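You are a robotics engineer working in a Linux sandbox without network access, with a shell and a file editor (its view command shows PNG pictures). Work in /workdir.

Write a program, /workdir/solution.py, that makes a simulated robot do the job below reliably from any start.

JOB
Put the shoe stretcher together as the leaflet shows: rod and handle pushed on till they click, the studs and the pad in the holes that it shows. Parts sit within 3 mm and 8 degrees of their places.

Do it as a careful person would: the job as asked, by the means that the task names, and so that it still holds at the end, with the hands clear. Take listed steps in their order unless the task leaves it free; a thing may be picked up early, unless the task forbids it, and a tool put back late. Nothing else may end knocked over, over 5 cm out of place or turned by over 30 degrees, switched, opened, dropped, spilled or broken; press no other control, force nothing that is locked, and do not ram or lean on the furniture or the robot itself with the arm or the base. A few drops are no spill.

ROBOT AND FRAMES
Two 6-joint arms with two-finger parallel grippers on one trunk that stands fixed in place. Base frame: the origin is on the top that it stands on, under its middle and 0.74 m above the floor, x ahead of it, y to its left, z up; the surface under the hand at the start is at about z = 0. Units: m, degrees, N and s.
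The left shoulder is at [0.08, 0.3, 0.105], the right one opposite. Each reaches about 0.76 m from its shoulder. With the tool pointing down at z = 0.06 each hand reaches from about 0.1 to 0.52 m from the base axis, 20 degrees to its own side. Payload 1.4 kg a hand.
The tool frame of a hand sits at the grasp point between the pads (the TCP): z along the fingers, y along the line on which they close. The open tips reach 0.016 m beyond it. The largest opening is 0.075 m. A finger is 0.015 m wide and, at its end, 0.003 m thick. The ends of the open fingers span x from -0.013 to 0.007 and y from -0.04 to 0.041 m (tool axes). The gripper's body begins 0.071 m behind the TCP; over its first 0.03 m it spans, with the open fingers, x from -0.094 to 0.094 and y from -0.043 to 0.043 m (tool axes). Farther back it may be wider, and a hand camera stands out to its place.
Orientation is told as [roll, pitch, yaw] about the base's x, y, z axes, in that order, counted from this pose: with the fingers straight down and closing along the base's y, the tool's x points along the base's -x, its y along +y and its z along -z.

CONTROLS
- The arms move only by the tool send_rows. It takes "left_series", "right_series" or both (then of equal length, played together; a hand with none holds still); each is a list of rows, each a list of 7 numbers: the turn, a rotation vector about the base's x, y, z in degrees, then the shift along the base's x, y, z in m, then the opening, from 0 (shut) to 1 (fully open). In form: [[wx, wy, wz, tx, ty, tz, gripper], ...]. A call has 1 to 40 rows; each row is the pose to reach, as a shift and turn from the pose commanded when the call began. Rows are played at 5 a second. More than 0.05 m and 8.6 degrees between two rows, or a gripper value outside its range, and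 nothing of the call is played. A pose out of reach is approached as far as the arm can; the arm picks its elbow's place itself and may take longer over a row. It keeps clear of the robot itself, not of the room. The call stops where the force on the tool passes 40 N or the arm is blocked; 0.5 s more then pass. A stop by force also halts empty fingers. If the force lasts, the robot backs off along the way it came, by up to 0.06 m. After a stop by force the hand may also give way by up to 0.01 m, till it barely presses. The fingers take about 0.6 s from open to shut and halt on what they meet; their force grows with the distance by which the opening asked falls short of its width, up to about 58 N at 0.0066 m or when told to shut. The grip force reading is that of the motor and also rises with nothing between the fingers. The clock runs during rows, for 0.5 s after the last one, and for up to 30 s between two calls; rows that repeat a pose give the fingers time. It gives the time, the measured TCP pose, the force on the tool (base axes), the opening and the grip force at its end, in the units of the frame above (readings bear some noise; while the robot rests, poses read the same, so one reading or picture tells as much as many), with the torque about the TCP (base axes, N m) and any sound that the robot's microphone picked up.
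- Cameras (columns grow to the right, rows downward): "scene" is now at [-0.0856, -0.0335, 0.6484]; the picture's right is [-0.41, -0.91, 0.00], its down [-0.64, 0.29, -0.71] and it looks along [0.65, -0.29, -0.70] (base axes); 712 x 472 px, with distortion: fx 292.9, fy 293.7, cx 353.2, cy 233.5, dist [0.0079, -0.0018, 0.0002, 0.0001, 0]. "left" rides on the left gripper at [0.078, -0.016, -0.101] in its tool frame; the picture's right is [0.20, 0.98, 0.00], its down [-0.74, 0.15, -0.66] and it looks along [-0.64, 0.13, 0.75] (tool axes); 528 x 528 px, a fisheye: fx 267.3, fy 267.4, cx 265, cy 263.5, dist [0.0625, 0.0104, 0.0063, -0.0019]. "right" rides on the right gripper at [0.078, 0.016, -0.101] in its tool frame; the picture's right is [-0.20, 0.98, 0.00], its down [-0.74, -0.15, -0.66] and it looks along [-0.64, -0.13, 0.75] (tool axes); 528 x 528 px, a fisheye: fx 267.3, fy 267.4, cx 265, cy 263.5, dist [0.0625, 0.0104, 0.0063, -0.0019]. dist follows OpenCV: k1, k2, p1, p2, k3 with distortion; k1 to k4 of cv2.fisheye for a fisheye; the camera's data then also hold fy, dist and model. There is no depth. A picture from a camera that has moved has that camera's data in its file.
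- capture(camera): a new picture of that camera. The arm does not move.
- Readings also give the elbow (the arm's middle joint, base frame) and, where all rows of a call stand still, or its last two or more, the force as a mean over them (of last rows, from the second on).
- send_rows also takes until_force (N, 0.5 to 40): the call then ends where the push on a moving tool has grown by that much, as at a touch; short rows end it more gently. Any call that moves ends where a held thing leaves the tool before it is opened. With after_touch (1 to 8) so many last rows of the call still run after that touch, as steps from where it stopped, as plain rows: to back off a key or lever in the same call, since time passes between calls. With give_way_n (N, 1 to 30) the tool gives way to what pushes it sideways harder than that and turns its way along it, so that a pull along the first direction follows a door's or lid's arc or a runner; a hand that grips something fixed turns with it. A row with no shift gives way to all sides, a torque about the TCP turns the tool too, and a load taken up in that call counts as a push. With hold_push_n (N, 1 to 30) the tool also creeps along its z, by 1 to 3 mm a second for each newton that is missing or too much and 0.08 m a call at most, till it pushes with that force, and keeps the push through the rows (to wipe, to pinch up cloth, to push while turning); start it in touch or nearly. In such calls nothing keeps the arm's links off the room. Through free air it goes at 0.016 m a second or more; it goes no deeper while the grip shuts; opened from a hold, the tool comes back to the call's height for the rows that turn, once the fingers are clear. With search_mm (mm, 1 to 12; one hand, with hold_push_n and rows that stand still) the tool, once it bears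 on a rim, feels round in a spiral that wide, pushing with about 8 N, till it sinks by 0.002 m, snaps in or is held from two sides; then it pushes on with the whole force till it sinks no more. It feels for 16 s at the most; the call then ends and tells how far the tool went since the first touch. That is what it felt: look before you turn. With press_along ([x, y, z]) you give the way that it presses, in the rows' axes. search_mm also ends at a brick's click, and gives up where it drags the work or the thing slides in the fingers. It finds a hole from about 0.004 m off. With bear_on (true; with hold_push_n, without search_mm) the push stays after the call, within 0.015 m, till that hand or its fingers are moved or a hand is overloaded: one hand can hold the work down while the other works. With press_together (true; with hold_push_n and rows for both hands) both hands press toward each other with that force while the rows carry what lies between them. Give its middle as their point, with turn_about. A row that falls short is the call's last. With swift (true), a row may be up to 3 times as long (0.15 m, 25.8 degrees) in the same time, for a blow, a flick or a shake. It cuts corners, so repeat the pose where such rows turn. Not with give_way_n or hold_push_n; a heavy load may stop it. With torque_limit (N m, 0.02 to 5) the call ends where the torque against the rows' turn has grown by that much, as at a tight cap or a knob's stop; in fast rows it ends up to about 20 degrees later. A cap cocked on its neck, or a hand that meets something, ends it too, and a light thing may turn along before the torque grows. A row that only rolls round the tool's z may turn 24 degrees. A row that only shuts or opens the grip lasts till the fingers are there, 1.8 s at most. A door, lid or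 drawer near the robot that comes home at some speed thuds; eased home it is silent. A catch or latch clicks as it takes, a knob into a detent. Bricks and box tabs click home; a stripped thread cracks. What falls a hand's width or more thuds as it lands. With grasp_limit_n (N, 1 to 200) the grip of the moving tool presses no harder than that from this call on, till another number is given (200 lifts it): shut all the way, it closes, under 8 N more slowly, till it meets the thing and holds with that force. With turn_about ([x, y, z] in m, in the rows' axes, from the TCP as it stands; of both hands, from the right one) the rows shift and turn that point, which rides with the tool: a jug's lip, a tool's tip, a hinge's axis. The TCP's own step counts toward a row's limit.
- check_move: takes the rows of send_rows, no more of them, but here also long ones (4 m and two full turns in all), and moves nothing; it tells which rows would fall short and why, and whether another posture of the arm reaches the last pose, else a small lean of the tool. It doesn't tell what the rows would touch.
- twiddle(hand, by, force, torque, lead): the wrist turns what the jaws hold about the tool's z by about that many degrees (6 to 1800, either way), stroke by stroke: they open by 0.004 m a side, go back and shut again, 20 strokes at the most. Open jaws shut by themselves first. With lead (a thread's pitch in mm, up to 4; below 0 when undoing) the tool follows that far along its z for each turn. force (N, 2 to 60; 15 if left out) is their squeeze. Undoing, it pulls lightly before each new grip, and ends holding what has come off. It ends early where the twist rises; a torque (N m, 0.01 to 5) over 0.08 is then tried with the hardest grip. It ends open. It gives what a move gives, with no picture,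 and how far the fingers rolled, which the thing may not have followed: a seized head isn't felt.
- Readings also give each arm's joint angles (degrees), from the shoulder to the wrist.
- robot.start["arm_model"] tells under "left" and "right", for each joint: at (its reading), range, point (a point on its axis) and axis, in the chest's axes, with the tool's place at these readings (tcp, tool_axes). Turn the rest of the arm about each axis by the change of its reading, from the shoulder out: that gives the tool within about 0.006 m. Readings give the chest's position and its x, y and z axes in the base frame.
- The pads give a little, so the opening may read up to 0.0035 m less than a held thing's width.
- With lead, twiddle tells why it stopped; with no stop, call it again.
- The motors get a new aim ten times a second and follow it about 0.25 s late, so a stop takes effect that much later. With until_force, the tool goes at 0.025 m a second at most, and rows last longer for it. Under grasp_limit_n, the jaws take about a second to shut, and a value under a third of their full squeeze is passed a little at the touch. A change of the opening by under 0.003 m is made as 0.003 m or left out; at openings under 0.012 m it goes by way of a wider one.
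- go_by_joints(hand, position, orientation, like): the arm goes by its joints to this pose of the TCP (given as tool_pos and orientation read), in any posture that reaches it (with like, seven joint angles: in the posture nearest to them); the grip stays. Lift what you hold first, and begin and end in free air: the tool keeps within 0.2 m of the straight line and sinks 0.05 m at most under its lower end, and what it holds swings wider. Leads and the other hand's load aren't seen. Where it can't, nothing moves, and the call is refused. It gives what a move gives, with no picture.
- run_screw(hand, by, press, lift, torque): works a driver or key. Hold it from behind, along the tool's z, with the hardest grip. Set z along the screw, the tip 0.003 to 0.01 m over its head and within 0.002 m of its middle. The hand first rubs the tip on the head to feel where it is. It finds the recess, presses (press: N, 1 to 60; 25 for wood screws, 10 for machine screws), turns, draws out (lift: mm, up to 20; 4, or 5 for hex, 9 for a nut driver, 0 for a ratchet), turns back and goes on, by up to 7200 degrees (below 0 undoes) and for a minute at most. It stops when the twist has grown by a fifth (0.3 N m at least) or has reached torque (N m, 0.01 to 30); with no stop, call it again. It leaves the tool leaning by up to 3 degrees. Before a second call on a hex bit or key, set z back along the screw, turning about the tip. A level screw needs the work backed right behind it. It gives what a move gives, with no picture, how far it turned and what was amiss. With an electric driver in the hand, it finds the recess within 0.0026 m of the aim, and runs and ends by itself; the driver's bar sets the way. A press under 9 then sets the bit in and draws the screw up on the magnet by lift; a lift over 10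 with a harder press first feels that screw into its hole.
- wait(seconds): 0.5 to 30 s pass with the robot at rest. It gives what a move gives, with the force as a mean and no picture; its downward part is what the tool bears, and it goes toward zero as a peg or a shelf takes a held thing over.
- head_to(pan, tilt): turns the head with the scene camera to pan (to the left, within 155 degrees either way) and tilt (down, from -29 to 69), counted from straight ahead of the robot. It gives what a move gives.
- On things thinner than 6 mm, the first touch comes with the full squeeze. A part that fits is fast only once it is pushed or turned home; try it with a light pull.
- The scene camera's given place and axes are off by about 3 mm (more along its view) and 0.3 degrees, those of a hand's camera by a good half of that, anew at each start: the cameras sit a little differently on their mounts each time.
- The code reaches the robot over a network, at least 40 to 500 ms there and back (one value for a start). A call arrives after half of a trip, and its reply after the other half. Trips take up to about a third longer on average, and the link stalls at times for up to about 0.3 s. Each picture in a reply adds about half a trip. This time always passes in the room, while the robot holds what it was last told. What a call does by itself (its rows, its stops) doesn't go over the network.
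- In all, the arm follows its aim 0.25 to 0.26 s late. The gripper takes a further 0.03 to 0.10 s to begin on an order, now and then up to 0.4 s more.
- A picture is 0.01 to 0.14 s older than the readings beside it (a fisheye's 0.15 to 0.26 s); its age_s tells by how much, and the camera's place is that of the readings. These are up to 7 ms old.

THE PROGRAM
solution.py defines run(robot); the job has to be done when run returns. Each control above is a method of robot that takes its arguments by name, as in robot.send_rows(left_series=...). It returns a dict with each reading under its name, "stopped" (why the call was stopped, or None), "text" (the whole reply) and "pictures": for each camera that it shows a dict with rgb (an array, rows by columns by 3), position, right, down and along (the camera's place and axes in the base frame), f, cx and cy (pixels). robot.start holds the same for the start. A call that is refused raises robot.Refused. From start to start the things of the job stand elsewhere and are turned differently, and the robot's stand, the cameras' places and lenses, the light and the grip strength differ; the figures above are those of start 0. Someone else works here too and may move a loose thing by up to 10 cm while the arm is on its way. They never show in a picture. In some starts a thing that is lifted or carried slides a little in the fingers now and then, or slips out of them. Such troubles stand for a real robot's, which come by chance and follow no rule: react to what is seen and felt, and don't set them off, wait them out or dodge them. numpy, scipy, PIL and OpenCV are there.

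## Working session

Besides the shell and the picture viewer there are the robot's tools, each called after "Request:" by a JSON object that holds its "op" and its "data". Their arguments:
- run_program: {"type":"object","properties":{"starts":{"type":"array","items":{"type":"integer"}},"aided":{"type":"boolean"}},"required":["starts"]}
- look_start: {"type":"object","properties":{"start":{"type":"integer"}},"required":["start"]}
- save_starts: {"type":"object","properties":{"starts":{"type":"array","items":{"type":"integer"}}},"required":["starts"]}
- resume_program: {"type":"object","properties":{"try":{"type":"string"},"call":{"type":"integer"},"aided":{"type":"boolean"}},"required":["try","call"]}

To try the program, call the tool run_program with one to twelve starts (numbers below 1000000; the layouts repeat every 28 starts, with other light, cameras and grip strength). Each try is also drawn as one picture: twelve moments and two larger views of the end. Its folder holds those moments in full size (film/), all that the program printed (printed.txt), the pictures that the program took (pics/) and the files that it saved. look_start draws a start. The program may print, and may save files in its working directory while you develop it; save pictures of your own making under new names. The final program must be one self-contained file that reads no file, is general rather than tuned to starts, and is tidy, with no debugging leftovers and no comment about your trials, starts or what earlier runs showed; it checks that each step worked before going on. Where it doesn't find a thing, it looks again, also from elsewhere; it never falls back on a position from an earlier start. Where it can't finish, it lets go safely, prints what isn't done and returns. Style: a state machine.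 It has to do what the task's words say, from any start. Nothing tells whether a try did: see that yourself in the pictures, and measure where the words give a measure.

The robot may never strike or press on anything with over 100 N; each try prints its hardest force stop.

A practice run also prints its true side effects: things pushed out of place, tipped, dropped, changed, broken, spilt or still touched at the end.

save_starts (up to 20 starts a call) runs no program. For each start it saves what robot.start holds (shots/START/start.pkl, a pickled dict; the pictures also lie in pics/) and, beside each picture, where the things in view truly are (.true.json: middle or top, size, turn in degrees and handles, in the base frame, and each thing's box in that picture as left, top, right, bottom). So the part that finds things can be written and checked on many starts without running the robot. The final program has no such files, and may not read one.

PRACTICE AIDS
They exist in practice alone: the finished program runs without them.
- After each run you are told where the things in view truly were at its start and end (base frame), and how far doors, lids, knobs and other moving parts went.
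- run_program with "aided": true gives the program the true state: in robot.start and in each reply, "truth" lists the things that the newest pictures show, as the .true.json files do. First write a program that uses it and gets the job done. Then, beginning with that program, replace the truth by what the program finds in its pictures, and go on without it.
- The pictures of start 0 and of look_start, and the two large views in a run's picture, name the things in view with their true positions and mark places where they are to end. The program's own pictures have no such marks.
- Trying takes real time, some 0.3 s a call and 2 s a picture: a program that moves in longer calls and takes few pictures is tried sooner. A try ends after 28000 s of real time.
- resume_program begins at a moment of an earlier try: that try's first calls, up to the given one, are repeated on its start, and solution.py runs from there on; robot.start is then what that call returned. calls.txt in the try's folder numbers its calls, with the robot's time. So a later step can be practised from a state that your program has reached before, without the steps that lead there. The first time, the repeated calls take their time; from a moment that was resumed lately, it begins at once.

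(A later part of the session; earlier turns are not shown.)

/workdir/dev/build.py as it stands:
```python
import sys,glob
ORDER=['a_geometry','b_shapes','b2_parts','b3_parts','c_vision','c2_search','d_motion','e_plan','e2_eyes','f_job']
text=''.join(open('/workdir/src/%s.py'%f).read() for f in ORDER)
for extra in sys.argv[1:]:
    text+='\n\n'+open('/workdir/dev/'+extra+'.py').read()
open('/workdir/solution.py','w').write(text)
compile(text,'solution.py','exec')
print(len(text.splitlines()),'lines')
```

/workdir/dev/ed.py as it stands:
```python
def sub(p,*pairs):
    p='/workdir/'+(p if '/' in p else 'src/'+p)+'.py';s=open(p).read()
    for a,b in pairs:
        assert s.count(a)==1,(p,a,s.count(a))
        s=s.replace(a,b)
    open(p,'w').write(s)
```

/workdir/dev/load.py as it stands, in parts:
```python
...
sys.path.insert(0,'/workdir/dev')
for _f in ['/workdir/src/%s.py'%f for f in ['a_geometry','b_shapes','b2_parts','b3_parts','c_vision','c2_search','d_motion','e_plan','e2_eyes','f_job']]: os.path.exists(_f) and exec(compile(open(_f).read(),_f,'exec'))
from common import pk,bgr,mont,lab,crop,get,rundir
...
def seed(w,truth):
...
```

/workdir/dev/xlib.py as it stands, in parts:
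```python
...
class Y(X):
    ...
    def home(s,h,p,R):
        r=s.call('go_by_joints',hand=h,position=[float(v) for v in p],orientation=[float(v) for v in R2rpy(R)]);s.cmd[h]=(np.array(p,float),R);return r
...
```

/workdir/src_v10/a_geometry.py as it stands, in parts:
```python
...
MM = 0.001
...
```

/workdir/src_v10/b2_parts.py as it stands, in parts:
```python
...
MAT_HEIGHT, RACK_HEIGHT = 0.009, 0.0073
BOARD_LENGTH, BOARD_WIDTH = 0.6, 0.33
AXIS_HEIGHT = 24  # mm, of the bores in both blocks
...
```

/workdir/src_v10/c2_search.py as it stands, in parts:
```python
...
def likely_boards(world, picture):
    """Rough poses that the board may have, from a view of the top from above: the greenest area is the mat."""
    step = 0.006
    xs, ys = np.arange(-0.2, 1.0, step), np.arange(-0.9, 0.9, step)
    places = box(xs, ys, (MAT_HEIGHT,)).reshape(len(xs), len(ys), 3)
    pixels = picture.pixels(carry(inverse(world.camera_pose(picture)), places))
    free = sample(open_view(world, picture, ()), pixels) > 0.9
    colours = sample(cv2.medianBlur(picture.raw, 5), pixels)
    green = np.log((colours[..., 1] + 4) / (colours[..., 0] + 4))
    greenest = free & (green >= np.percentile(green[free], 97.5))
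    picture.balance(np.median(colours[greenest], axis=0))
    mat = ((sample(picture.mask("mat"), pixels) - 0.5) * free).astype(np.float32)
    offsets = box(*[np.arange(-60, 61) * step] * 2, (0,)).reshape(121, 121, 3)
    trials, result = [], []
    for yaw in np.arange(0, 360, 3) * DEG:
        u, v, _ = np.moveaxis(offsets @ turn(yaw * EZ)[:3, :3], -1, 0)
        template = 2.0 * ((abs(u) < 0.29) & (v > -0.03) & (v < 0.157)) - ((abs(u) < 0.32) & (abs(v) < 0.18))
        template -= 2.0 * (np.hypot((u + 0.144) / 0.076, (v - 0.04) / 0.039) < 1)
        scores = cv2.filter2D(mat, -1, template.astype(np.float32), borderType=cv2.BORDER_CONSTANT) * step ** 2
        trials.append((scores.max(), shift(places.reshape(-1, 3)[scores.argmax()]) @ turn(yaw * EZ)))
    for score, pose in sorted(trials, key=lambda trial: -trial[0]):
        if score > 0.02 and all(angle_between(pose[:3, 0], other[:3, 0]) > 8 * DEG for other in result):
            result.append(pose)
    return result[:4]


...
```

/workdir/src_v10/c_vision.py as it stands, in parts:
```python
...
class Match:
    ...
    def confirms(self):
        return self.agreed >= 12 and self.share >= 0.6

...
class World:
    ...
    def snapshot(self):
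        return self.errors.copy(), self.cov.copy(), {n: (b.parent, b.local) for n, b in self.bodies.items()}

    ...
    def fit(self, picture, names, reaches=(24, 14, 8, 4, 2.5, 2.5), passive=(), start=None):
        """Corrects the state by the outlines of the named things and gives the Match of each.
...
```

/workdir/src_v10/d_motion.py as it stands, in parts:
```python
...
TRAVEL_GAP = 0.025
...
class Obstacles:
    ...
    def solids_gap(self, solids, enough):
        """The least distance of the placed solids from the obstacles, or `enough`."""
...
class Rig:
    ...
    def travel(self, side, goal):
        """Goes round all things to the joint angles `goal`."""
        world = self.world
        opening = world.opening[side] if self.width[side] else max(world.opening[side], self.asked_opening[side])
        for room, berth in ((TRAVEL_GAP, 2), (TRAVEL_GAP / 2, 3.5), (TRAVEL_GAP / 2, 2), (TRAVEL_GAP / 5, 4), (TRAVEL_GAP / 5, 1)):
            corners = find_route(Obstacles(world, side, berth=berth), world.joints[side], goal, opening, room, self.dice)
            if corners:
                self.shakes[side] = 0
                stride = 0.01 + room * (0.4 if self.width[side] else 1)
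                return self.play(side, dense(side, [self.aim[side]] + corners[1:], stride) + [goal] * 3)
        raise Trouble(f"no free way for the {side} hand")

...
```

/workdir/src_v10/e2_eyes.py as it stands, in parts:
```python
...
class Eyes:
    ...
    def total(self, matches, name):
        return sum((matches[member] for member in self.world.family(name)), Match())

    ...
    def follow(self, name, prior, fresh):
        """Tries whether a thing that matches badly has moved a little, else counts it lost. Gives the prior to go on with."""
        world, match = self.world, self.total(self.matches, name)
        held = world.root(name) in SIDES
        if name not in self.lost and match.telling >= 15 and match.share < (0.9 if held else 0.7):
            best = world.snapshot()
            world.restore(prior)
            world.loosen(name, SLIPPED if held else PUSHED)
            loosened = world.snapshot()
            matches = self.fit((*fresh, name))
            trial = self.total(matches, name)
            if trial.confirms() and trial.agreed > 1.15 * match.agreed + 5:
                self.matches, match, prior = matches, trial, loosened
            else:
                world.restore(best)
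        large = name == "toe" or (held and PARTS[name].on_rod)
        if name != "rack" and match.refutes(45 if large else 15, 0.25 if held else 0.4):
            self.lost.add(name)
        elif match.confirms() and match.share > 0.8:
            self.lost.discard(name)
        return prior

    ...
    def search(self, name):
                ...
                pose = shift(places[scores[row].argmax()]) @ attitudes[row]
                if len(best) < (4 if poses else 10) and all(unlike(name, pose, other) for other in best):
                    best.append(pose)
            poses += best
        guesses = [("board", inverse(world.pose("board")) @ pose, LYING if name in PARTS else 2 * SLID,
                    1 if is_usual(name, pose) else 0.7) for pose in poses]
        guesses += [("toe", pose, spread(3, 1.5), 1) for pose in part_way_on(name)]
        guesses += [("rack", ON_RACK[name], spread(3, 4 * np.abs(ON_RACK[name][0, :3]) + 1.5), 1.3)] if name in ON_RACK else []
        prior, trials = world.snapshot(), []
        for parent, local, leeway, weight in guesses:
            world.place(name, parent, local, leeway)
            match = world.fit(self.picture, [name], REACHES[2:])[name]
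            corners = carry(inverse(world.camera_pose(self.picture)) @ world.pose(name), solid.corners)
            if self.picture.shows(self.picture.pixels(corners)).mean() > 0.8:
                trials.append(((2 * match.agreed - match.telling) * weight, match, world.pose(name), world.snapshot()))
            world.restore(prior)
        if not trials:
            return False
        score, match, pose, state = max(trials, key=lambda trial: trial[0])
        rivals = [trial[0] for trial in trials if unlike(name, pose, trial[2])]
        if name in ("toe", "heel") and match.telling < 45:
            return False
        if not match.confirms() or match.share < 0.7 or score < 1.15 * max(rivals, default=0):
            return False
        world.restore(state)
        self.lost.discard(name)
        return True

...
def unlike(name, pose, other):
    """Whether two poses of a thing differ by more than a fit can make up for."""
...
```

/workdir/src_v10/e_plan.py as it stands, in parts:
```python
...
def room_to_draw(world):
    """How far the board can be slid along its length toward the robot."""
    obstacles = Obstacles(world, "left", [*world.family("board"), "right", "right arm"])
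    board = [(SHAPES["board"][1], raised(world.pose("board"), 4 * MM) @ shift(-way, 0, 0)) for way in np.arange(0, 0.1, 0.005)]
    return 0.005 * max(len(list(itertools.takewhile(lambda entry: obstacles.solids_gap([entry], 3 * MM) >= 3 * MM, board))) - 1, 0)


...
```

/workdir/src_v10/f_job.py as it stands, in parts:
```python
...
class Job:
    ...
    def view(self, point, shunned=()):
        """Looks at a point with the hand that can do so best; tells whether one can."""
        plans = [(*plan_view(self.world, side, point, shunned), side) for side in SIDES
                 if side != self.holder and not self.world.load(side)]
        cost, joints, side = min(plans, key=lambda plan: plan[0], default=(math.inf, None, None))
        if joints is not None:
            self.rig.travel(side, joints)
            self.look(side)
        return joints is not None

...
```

```bash
cd /workdir && python3 - <<'EOF'
exec(open('/workdir/dev/ed.py').read())
sub('b2_parts',("BOARD_LENGTH, BOARD_WIDTH = 0.6, 0.33","BOARD_WIDTH = 0.33"))
sub('f_job',("        cost, joints, side = min(plans,","        _, joints, side = min(plans,"))
sub('c2_search',("    trials, result = [], []","    candidates, result = [], []"),
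 ("        trials.append((scores.max()","        candidates.append((scores.max()"),
 ("sorted(trials, key=lambda trial: -trial[0])","sorted(candidates, key=lambda candidate: -candidate[0])"))
sub('e2_eyes',("""            trial = self.total(matches, name)
            if trial.confirms() and trial.agreed > 1.15 * match.agreed + 5:
                self.matches, match, prior = matches, trial, loosened""","""            moved = self.total(matches, name)
            if moved.confirms() and moved.agreed > 1.15 * match.agreed + 5:
                self.matches, match, prior = matches, moved, loosened"""),
 ("prior, trials = world.snapshot(), []","prior, fits = world.snapshot(), []"),
 ("                trials.append(((2","                fits.append(((2"),
 ("        if not trials:","        if not fits:"),
 ("max(trials, key=lambda trial: trial[0])","max(fits, key=lambda fit: fit[0])"),
 ("[trial[0] for trial in trials if unlike(name, pose, trial[2])]","[fit[0] for fit in fits if unlike(name, pose, fit[2])]"))
sub('d_motion',("""        for room, berth in ((TRAVEL_GAP, 2), (TRAVEL_GAP / 2, 3.5), (TRAVEL_GAP / 2, 2), (TRAVEL_GAP / 5, 4), (TRAVEL_GAP / 5, 1)):
""","""        for part, berth in ((1, 2), (2, 3.5), (2, 2), (5, 4), (5, 1)):
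            room = TRAVEL_GAP / part
"""))
sub('e_plan',("""    return 0.005 * max(len(list(itertools.takewhile(lambda entry: obstacles.solids_gap([entry], 3 * MM) >= 3 * MM, board))) - 1, 0)
""","""    free = list(itertools.takewhile(lambda entry: obstacles.solids_gap([entry], 3 * MM) >= 3 * MM, board))
    return 0.005 * max(len(free) - 1, 0)
"""))
p='/workdir/src/a_geometry.py'
s=open(p).read()
doc='''"""Puts a shoe stretcher together with two arms, in the order of its leaflet.

The rod is pushed into the toe block till it clicks, the spacer and the heel block are slid on to the rod, the handle
is pushed on till it clicks, and the three studs and the pad are set in their holes.

The program keeps a model of the parts, the cameras and the arms' errors, and fits it to every picture. One hand backs
the toe block while the other takes a part, lines it up by sight, feels it on and pushes it home. The state machine is
the class Job at the end of this file.
"""

'''
open(p,'w').write(doc+s)
EOF
sed -i 's/for part, berth in ((1, 2)/for divisor, berth in ((1, 2)/; s#room = TRAVEL_GAP / part#room = TRAVEL_GAP / divisor#' src/d_motion.py
grep -n "trial" src/*.py; grep -n "moved" src/e2_eyes.py; grep -n "\bfits\b" src/e2_eyes.py; awk 'length>130 {print FILENAME": "FNR": "$0}' src/*.py; cat src/c_vision.py | head -250
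```

```text
76:        """Tries whether a thing that matches badly has moved a little, else counts it lost. Gives the prior to go on with."""
85:            moved = self.total(matches, name)
86:            if moved.confirms() and moved.agreed > 1.15 * match.agreed + 5:
87:                self.matches, match, prior = matches, moved, loosened
118:        """Puts the leaflet where, beside the board, it fits this picture and the earlier ones best."""
156:        prior, fits = world.snapshot(), []
162:                fits.append(((2 * match.agreed - match.telling) * weight, match, world.pose(name), world.snapshot()))
164:        if not fits:
166:        score, match, pose, state = max(fits, key=lambda fit: fit[0])
167:        rivals = [fit[0] for fit in fits if unlike(name, pose, fit[2])]
# ---------------------------------------------------------------- pictures

MAT_COLOUR = np.array([85.0, 97.0, 90.0])
DARK = -0.6  # logarithm of brightness, relative to the mat's


def ramp(values, zero, one):
    return np.clip((values - zero) / (one - zero), 0, 1)


def sample(image, pixels):
    flat = pixels.reshape(len(pixels), -1, 2).astype(np.float32)
    values = cv2.remap(image, flat[..., 0], flat[..., 1], cv2.INTER_LINEAR, borderMode=cv2.BORDER_REPLICATE)
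    return values.reshape(pixels.shape[:-1] + image.shape[2:])


class Picture:
    """One picture with its lens; colours are judged relative to the green mat's."""

    def __init__(self, camera, data):
        self.camera = camera
        self.raw = np.asarray(data["rgb"], np.float32)
        self.size = np.array(self.raw.shape[1::-1])
        self.focal = np.array([data["f"], data["fy"]])
        self.centre = np.array([data["cx"], data["cy"]])
        self.fisheye = data["model"] == "fisheye"
        self.bend = np.array(data["dist"][:4] if self.fisheye else [*data["dist"][:2], 0, 0])
        self.given_pose = frame(data["right"], data["along"], data["position"])
        self.balance(MAT_COLOUR)

    def balance(self, mat_colour, saturation=1.0):
        self.rgb = cv2.GaussianBlur(self.raw, (0, 0), 0.6) * (MAT_COLOUR / mat_colour).astype(np.float32)
        logs = np.log(self.rgb + 4) - np.log(MAT_COLOUR + 4).astype(np.float32)
        self.tones = (logs[..., 0] - logs[..., 1]) / saturation, (logs[..., 2] - logs[..., 1]) / saturation, logs[..., 1].copy()
        self.masks = {}

    def _distort(self, t):
        k, s = self.bend, t * t
        return t * (1 + s * (k[0] + s * (k[1] + s * (k[2] + s * k[3]))))

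    def pixels(self, points):
        """Where points in the camera's frame appear."""
        off = np.hypot(points[..., 0], points[..., 1])
        angle = np.minimum(np.arctan2(off, points[..., 2]), 1.4)
        radius = self._distort(angle if self.fisheye else np.tan(np.minimum(angle, 1.1)))
        return points[..., :2] * (radius / np.maximum(off, 1e-12))[..., None] * self.focal + self.centre

    def rays(self, pixels):
        plane = (pixels - self.centre) / self.focal
        radius = np.linalg.norm(plane, axis=-1, keepdims=True)
        grid = np.linspace(0, 1.9 if not self.fisheye else 1.4, 1500)
        t = np.interp(radius, self._distort(grid), grid)
        angle = t if self.fisheye else np.arctan(t)
        return np.concatenate([unit(plane) * np.sin(angle), np.cos(angle)], axis=-1)

    def shows(self, pixels, border=4):
        inside = ((pixels > border) & (pixels < self.size - 1 - border)).all(-1)
        return inside & (np.linalg.norm(pixels - self.centre, axis=-1) < 305) if self.fisheye else inside

    def mask(self, colour):
        """How well each pixel has one of the named colours, from 0 to 1."""
        if colour not in self.masks:
            self.masks[colour] = self._judge(colour, *self.tones).astype(np.float32)
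        return self.masks[colour]

    def _judge(self, colour, red, blue, light):
        if colour == "mat":
            return ramp(red - 0.3 * blue, 0.16, 0.05) * ramp(np.abs(blue), 0.22, 0.10) * ramp(light, -1.2, -0.8)
        if colour == "wood":
            return (ramp(red - 0.5 * blue, 0.16, 0.34) * ramp(red + blue, 0.55, 0.35) * ramp(blue, -0.70, -0.52)
                    * ramp(light, -1.1, -0.7))
        if colour == "lit wood":
            brightest = cv2.dilate(self.rgb[..., 0] * self.mask("wood"), np.ones((9, 9)))
            return self.mask("wood") * ramp(self.rgb[..., 0] / (brightest + 1), 0.62, 0.82)
        if colour == "beech":
            return self.mask("wood") * (0.55 + 0.45 * ramp(red, 0.32, 0.39))
        if colour == "brass":
            return ramp(blue + 0.6 * red, -0.17, -0.38) * ramp(blue, -0.35, -0.55)
        if colour == "red":
            return ramp(red + blue, 0.35, 0.70) * ramp(red, 0.4, 0.65)
        if colour == "blue":
            return ramp(blue - 0.3 * red, 0.06, 0.22)
        if colour == "steel":
            return ramp(red, 0.04, 0.11) * ramp(red - blue, 0.55, 0.35) * ramp(red, 0.33, 0.26) * ramp(light, -0.6, -0.4)
        if colour == "hole":
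            around = cv2.morphologyEx(self.rgb[..., 0].copy(), cv2.MORPH_CLOSE, np.ones((27, 27)))
            return ramp(self.rgb[..., 0] / (around + 1), 0.75, 0.45)
        grey = ramp(blue, -0.16, -0.05) * ramp(blue, 0.40, 0.28) * ramp(red, 0.45, 0.3)
        if colour == "finger":
            return ramp(light, -0.15, -0.4) * ramp(blue, -0.35, -0.2) * ramp(np.abs(red - 0.15), 0.35, 0.2)
        if colour == "black":
            return grey * ramp(light, 0.05, -0.2) * np.maximum(ramp(red + blue, 0.03, 0.12), ramp(light, -0.45, -0.7))
        white = grey * ramp(light, 0.15, 0.4)
        if colour == "white in shade":
            return np.maximum(white, grey * ramp(red, 0.05, 0.11) * ramp(red - blue, 0.36, 0.24) * ramp(light, -0.5, -0.3))
        return white

    def find_edges(self, pixels, normals, reach, colour):
        """Along each outward normal, the offset at which `colour` ends, and how sure that is.

        Sureness is -1 where there is nothing to be seen: the colour goes on past the outline, or all is dark.
        """
        steps = np.arange(-math.ceil(reach.max()) - 2.5, math.ceil(reach.max()) + 2.6, 0.5)
        line = pixels[:, None] + steps[:, None] * normals[:, None]
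        along = (normals[:, ::-1] * [1, -1])[:, None]
        signal = 300 * self.tones[0][..., None].repeat(2, -1) if colour == "steel" else self.rgb  # steel mirrors lamps
        rgb = sum(sample(signal, line + k * along) for k in (-1, 0, 1)) / 3
        mask = sample(self.mask(colour), line)
        slope = (rgb[:, 7:-3] - rgb[:, 3:-7])
        slope = np.linalg.norm(slope - 0.45 * slope.mean(-1, keepdims=True), axis=-1)
        inner, outer = np.maximum(mask[:, :-10], mask[:, 2:-8]), np.minimum(mask[:, 10:], mask[:, 8:-2])
        sure = (inner - outer) * ramp(slope, 3, 12)
        steps = steps[5:-5]
        peak = (slope[:, 1:-1] >= slope[:, :-2]) & (slope[:, 1:-1] > slope[:, 2:])
        near = np.abs(steps[1:-1]) / reach[:, None]
        score = sure[:, 1:-1] * peak * (near <= 1) * (1 - 0.5 * near) * np.minimum(slope[:, 1:-1], 60) ** 0.3
        rows, best = np.arange(len(pixels)), score.argmax(1) + 1
        before, at, after = (slope[rows, best + k] for k in (-1, 0, 1))
        offset = steps[best] + 0.25 * (before - after) / np.minimum(before - 2 * at + after, -1e-6)
        sure = np.where(score[rows, best - 1] > 0, sure[rows, best], 0)
        flanks = np.abs(np.abs(np.arange(mask.shape[1]) - mask.shape[1] // 2) - 5) <= 1
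        blank = (mask[:, flanks].min(1) > 0.25) | (sample(self.tones[2], line[:, flanks]).max(1) < DARK)
        found = np.where(sure > 0.25, offset, np.nan)
        beside = np.lib.stride_tricks.sliding_window_view(np.pad(found, 3, constant_values=np.nan), 7)
        support = (np.abs(beside - found[:, None]) < 1 + 0.15 * reach[:, None]).sum(1)
        return offset, np.where(support >= 3, sure * support / 7, -1.0 * blank)


# ---------------------------------------------------------------- the world as the robot believes it

class Body:
    """A rigid thing, placed relative to a parent: another body, a hand or the base (None)."""

    def __init__(self, name, states):
        self.name, self.states = name, states
        self.parent = None
        self.local = None


class Outline:
    """Points on the visible outline of one solid in one picture."""

    def __init__(self, body, solid, points, normals):
        self.body, self.solid, self.points, self.normals = body, solid, points, normals


class Match:
    """How a thing's outline agrees with a picture: points on an edge, points that tell anything, all points."""

    def __init__(self, agreed=0, telling=0, shown=0):
        self.agreed, self.telling, self.shown = agreed, telling, shown
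        self.share = agreed / max(telling, 0.5 * shown, 1)

    def __add__(self, other):
        return Match(self.agreed + other.agreed, self.telling + other.telling, self.shown + other.shown)

    def confirms(self):
        return self.agreed >= 12 and self.share >= 0.6

    def refutes(self, least=15, share=0.4):
        return self.telling >= least and self.agreed < share * self.telling


class World:
    """A Kalman filter over the places of all things and over the errors of arms and cameras.

    An arm's errors are its joints' offsets, their sag under the arm's weight, a shift of its foot,
    a slack that fades as it moves, and its camera's seat. Pictures correct everything together, by
    matching the outlines of the things' models to colour edges.
    """

    ARM_SPREAD = np.concatenate([
        np.array([1.5, 1.5, 1.5, 3, 3, 3]) * DEG, np.array([0, 0.6, 0.6, 6, 6, 0]) * 1e-3, [5 * MM] * 3,
        [0.25 * DEG] * 3, [0.8 * MM] * 3, [0.2 * DEG] * 3, [1.3 * MM, 1.3 * MM, 2.5 * MM]])
    OFFSET, SAG, FOOT, SLACK, SEAT = slice(0, 6), slice(6, 12), slice(12, 15), slice(15, 21), slice(21, 27)
    USUAL_SAG = np.array([0, 1, 1, 10, 10, 0]) * 1e-3
    SCENE_SPREAD = np.array([0.3 * DEG] * 3 + [3 * MM, 3 * MM, 5 * MM])

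    def __init__(self, start):
        count = len(self.ARM_SPREAD)
        self.states = {"left": slice(0, count), "right": slice(count, 2 * count),
                       "scene": slice(2 * count, 2 * count + 6)}
        first = 2 * count + 6
        self.bodies = {name: Body(name, slice(first + 6 * i, first + 6 * i + 6)) for i, name in enumerate(SHAPES)}
        self.errors = np.zeros(first)
        for side in SIDES:
            self.errors[self.states[side]][self.SAG] = self.USUAL_SAG
        spread = np.concatenate([self.ARM_SPREAD, self.ARM_SPREAD, self.SCENE_SPREAD, np.zeros(6 * len(SHAPES))])
        self.cov = np.diag(spread ** 2)
        self.joints = {side: read_joints(start, side) for side in SIDES}
        self.opening = {side: start[side + "_opening"] for side in SIDES}
        self.mount = {side: inverse(read_tool(start, side)) @ Picture(side, start["pictures"][side]).given_pose
                      for side in SIDES}
        self.mount_readings = {side: 0 for side in SIDES}
        self.colours = {}

    # -- arms

    def learn_mount(self, picture):
        """Averages the readings of a camera's place on its hand."""
        side = picture.camera
        self.mount_readings[side] += 1
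        old, new = self.mount[side], inverse(Chain(side, self.joints[side]).tool) @ picture.given_pose
        self.mount[side] = nudged(old, step_between(old, new) / self.mount_readings[side])

    def take_readings(self, reply):
        for side in SIDES:
            q = read_joints(reply, side)
            travel = np.abs(q - self.joints[side]).max()
            self.joints[side], self.opening[side] = q, reply[side + "_opening"]
            self.loosen_arm(side, math.exp(-travel / (25 * DEG) - 0.01))

    def loosen_arm(self, side, keep):
        slack = np.arange(self.states[side].start, self.states[side].stop)[self.SLACK]
        self.errors[slack] *= keep
        self.cov[slack] *= keep
        self.cov[:, slack] *= keep
        self.cov[slack, slack] += (1 - keep ** 2) * self.ARM_SPREAD[self.SLACK] ** 2

    def true_chain(self, side, q):
        errors = self.errors[self.states[side]]
        return Chain(side, q + errors[self.OFFSET] + errors[self.SAG] * Chain(side, q).weight_torques())

    def hand_at(self, side, q):
        """Where the hand truly is when the joints read q."""
        errors = self.errors[self.states[side]]
        tool = shift(errors[self.FOOT]) @ self.true_chain(side, q).tool
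        return tool @ nudged(np.eye(4), errors[self.SLACK])

    def rough_joints(self, side, tools):
        """The joint readings for one pose of the hand or many, but for the arm's sag."""
        errors = self.errors[self.states[side]]
        bare = shift(-errors[self.FOOT]) @ tools @ inverse(nudged(np.eye(4), errors[self.SLACK]))
        return solve_joints(side, bare) - errors[self.OFFSET]

    def joints_for(self, side, tool):
        """The joint readings that truly bring the hand to a pose."""
        q = self.rough_joints(side, tool)
        return q - self.errors[self.states[side]][self.SAG] * Chain(side, q).weight_torques()

    # -- poses and how they depend on the state

    def pose(self, name):
        if name is None:
            return np.eye(4)
        if name in SIDES:
            return self.hand_at(name, self.joints[name])
        return self.pose(self.bodies[name].parent) @ self.bodies[name].local

    def relative(self, name, to):
```

```bash
cd /workdir && tail -n +251 src/c_vision.py
```

```text
        return inverse(self.pose(to)) @ self.pose(name)

    def twists(self, name):
        result = np.zeros((6, len(self.cov)))
        if name in SIDES:
            own, tool = result[:, self.states[name]], self.pose(name)
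            own[:, self.OFFSET] = self.true_chain(name, self.joints[name]).twists()
            own[:, self.SAG] = own[:, self.OFFSET] * Chain(name, self.joints[name]).weight_torques()
            own[3:, self.FOOT] = np.eye(3)
            own[:, self.SLACK] = twist_matrix(tool[:3, :3], tool[:3, 3])
        elif name is not None:
            body = self.bodies[name]
            result = self.twists(body.parent)
            result[:, body.states] = twist_matrix(self.pose(body.parent)[:3, :3], self.pose(name)[:3, 3])
        return result

    def camera_pose(self, picture):
        if picture.camera == "scene":
            return picture.given_pose @ nudged(np.eye(4), self.errors[self.states["scene"]])
        return self.pose(picture.camera) @ self.hand_camera(picture.camera)

    def hand_camera(self, side):
        return self.mount[side] @ nudged(np.eye(4), self.errors[self.states[side]][self.SEAT])

    def camera_twists(self, picture):
        pose = self.camera_pose(picture)
        own = twist_matrix(pose[:3, :3], pose[:3, 3])
        if picture.camera == "scene":
            result = self.twists(None)
            result[:, self.states["scene"]] = own
        else:
            result = self.twists(picture.camera)
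            result[:, self.states[picture.camera]][:, self.SEAT] = own
        return result

    def snapshot(self):
        return self.errors.copy(), self.cov.copy(), {n: (b.parent, b.local) for n, b in self.bodies.items()}

    def restore(self, snapshot):
        self.errors, self.cov = snapshot[0].copy(), snapshot[1].copy()
        for name, (parent, local) in snapshot[2].items():
            self.bodies[name].parent, self.bodies[name].local = parent, local

    def _step(self, step):
        self.errors = self.errors + step[:len(self.errors)]
        for body in self.known():
            body.local = nudged(body.local, step[body.states])

    def root(self, name):
        """The hand that carries a thing, or None."""
        while name in self.bodies:
            name = self.bodies[name].parent
        return name

    def family(self, name):
        """A thing and all that is on it."""
        return [name] + [member for body in self.known() if body.parent == name for member in self.family(body.name)]

    def load(self, side):
        """The things that a hand carries."""
        return [body.name for body in self.known() if self.root(body.name) == side]

    def known(self):
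        return [body for body in self.bodies.values() if self.is_known(body.name)]

    def is_known(self, name):
        body = self.bodies.get(name)
        return body is None or (body.local is not None and self.is_known(body.parent))

    # -- changing beliefs about bodies

    def place(self, name, parent, local, spread):
        """Forgets a body's past. `spread`: turns and shifts in the parent's axes."""
        body = self.bodies[name]
        body.parent, body.local = parent, local
        self.cov[body.states] = 0
        self.cov[:, body.states] = 0
        self.loosen(name, spread)

    def loosen(self, name, spread):
        states = self.bodies[name].states
        self.cov[states, states] += np.diag(np.square(spread))

    def attach(self, name, parent):
        """Gives a body a new parent; it stays where it is."""
        body, change = self.bodies[name], np.eye(len(self.cov))
        change[body.states] = self._steps(name, parent)
        self.cov = change @ self.cov @ change.T
        body.parent, body.local = parent, self.relative(name, parent)

    def constrain(self, name, reference, misfit):
        """Tells the filter that misfit(pose relative to `reference`) is 0, give or take 1."""
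        pose = self.relative(name, reference)
        value = np.asarray(misfit(pose))
        slopes = np.transpose([(misfit(nudged(pose, 1e-6 * e)) - value) / 1e-6 for e in np.eye(6)])
        slopes = slopes @ self._steps(name, reference)
        gain = self.cov @ slopes.T @ np.linalg.inv(slopes @ self.cov @ slopes.T + np.eye(len(value)))
        self.cov = self.cov - gain @ slopes @ self.cov
        self._step(-gain @ value)

    def _steps(self, name, reference):
        """How a body's pose relative to another depends on the state."""
        axes = twist_matrix(self.pose(reference)[:3, :3], self.pose(name)[:3, 3])
        return np.linalg.solve(axes, self.twists(name) - self.twists(reference))

    # -- seeing

    def placed_solids(self, camera=None):
        """(owner, solid, pose) of all that is known; of the robot, all that this camera can see."""
        result = []
        for body in self.known():
            result += [(body.name, *entry) for entry in part_solids(body.name, self.pose(body.name))]
        for side in SIDES:
            hand = self.pose(side)
            result += [(side, solid, hand @ pose) for solid, pose in hand_solids(side, self.opening[side])
                       if side != camera or solid is not CAMERA_BLOCK]
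            if side != camera:
                result += [(side + " arm", solid, pose)
                           for solid, pose in arm_solids(self.true_chain(side, self.joints[side]))]
        return result

    @staticmethod
    def hidden(points, eye, solids, owner=None, own_solid=None):
        """Which points have something in front of them, or a like-coloured part of their body behind."""
        result = np.zeros(len(points), bool)
        distance = np.linalg.norm(points - eye, axis=1)
        rays = (points - eye) / distance[:, None]
        for name, solid, pose in solids:
            if solid is own_solid or not solid.opaque or (name == owner and own_solid.upright and solid.colour is None):
                continue
            margin = solid.margin if name != owner else -3 * solid.roughness * (not own_solid.opaque)
            to_centre = carry(pose, solid.centre) - eye
            near = ~result & (to_centre @ to_centre - (rays @ to_centre) ** 2 < (solid.radius + margin) ** 2)
            if near.any():
                enter, leave = solid.span(carry(inverse(pose), eye), rays[near] @ pose[:3, :3], margin)
                blends = name == owner and solid.colour == own_solid.colour
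                result[near] = (enter < leave) & (leave > 0) & (blends | (enter < distance[near] - 0.4 * MM))
        return result

    def outlines(self, picture, names):
        camera = self.camera_pose(picture)
        solids = self.placed_solids(picture.camera)
        result = []
        for name, solid, pose in solids:
            if name not in names or solid.colour is None or not solid.samples:
                continue
            points, normals = solid.outline(carry(inverse(pose), camera[:3, 3]), 2.5 / picture.focal[0])
            points, normals = carry(pose, points), normals @ pose[:3, :3].T
            keep = picture.shows(picture.pixels(carry(inverse(camera), points)))
            keep[keep] = ~self.hidden(points[keep], camera[:3, 3], solids, name, solid)
            keep = np.flatnonzero(keep)
            if len(keep) > 2:
                keep = keep[::1 + len(keep) // solid.samples]
                result.append(Outline(name, solid, points[keep], normals[keep]))
        return result

    def colours_on(self, picture, name, xs, ys, z):
        """The colours at the visible ones of a grid of points on a thing."""
        camera = self.camera_pose(picture)
        points = carry(self.pose(name), box(np.arange(*xs, 0.012), np.arange(*ys, 0.012), (z,)))
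        pixels = picture.pixels(carry(inverse(camera), points))
        keep = picture.shows(pixels) & ~self.hidden(points, camera[:3, 3], self.placed_solids(picture.camera))
        return sample(cv2.blur(picture.raw, (3, 3)), pixels[keep]) if keep.any() else np.zeros((0, 3))

    def balance(self, picture):
        """Sets the picture's colours by the mat and the rack, wherever enough of them shows."""
        mat, saturation = self.colours.get(picture.camera, (None, 1.0))
        colours = self.colours_on(picture, "board", (-0.27, 0.28), (-0.005, 0.14), 0.001)
        if len(colours) > (5 if mat is None else 40):
            redness = (colours[:, 0] + 1) / (colours[:, 1] + 1)
            mat = np.median(colours[redness < np.percentile(redness, 30) + 0.06], axis=0)
            colours = self.colours_on(picture, "rack", (-0.27, 0.28), (-0.045, 0.05), 0.009) if self.is_known("rack") else []
            if len(colours) > 40:
                logs = np.log(colours * MAT_COLOUR / mat + 4) - np.log(MAT_COLOUR + 4)
                saturation = float(np.clip(np.median(logs[:, 0] - logs[:, 1]) / 0.30, 0.75, 1.3))
            self.colours[picture.camera] = mat, saturation
        picture.balance(MAT_COLOUR if mat is None else mat, saturation)

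    def measure(self, picture, outline, slopes, reach):
        """For each outline point: how far outside it the edge lies (pixels), and how sure that is."""
        local = carry(inverse(self.camera_pose(picture)), outline.points)
        outward = outline.normals @ self.camera_pose(picture)[:3, :3]
        pixels = picture.pixels(local)
        normals = unit(picture.pixels(local + 1e-5 * outward) - pixels)
        spread = np.sqrt(np.maximum(np.einsum("ij,ij->i", slopes @ self.cov, slopes), 0))
        offset, sure = picture.find_edges(pixels, normals, np.minimum(3 * spread + 2.5, reach), outline.solid.colour)
        seen = picture.rays(pixels + offset[:, None] * normals)
        return picture.focal[0] * np.einsum("ij,ij->i", seen, outward), sure

    def fit(self, picture, names, reaches=(24, 14, 8, 4, 2.5, 2.5), passive=(), start=None):
        """Corrects the state by the outlines of the named things and gives the Match of each.

        The search for edges narrows through `reaches` (pixels) and begins a step `start` from the
        present state. `passive` things are only compared.
        """
        prior, total = self.snapshot(), np.zeros(len(self.cov)) if start is None else start
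        self._step(total)
        for reach in reaches:
            eye, camera_twists = self.camera_pose(picture)[:3, 3], self.camera_twists(picture)
            twists = {name: self.twists(name) - camera_twists for name in names}
            information, pull = np.zeros_like(self.cov), np.zeros(len(self.cov))
            matched = {name: np.zeros(3) for name in names}
            for outline in self.outlines(picture, names):
                scale = picture.focal[0] / np.linalg.norm(outline.points - eye, axis=1, keepdims=True)
                slopes = scale * np.hstack([np.cross(outline.points, outline.normals), outline.normals])
                slopes = slopes @ twists[outline.body]
                offset, sure = self.measure(picture, outline, slopes, reach)
                noise = np.hypot(0.6, outline.solid.roughness * scale[:, 0])
                weight = np.maximum(sure, 0) * (outline.body not in passive) / (noise ** 2 + (reach / 10) ** 2)
                weight /= 1 + (offset / np.maximum(reach / 3, noise)) ** 2
                target, common = offset + slopes @ total, weight @ slopes
                share = 1 / (weight.sum() + 1 / outline.solid.blur ** 2)  # an outline may seem evenly too wide
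                information += slopes.T @ (weight[:, None] * slopes) - share * np.outer(common, common)
                pull += (weight * target) @ slopes - share * common * (weight @ target)
                matched[outline.body] += [np.sum((sure > 0) & (np.abs(offset) < 0.6 + noise)), np.sum(sure >= 0), len(sure)]
            cov = np.linalg.solve(np.eye(len(total)) + prior[1] @ information, prior[1])
            total = cov @ pull
            self.restore(prior)
            self._step(total)
        self.cov = (cov + cov.T) / 2
        return {name: Match(*counts) for name, counts in matched.items()}
```

```bash
cd /workdir && python3 dev/build.py && python3 -c "import solution; print(solution.run)" && md5sum solution.py && python3 - <<'EOF'
import random
random.seed(11)
lay=list(range(28));random.shuffle(lay)
print([ (random.randrange(7200,35000)*28+l) for l in lay], lay)
EOF
```

```text
2571 lines
<function run at 0x7ff3d94d5ee0>
5e9c8f8cb5f573c29f779a71b9ac69fb  solution.py
[964710, 686373, 259544, 256239, 234317, 376106, 423577, 751767, 229200, 915516, 627264, 500949, 605782, 743796, 974519, 380803, 677899, 415983, 789090, 471469, 660134, 205818, 809412, 279577, 621207, 802392, 456809, 574826] [26, 9, 12, 11, 13, 10, 21, 23, 20, 0, 8, 1, 2, 4, 7, 3, 19, 15, 22, 5, 6, 18, 16, 25, 27, 24, 17, 14]
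```

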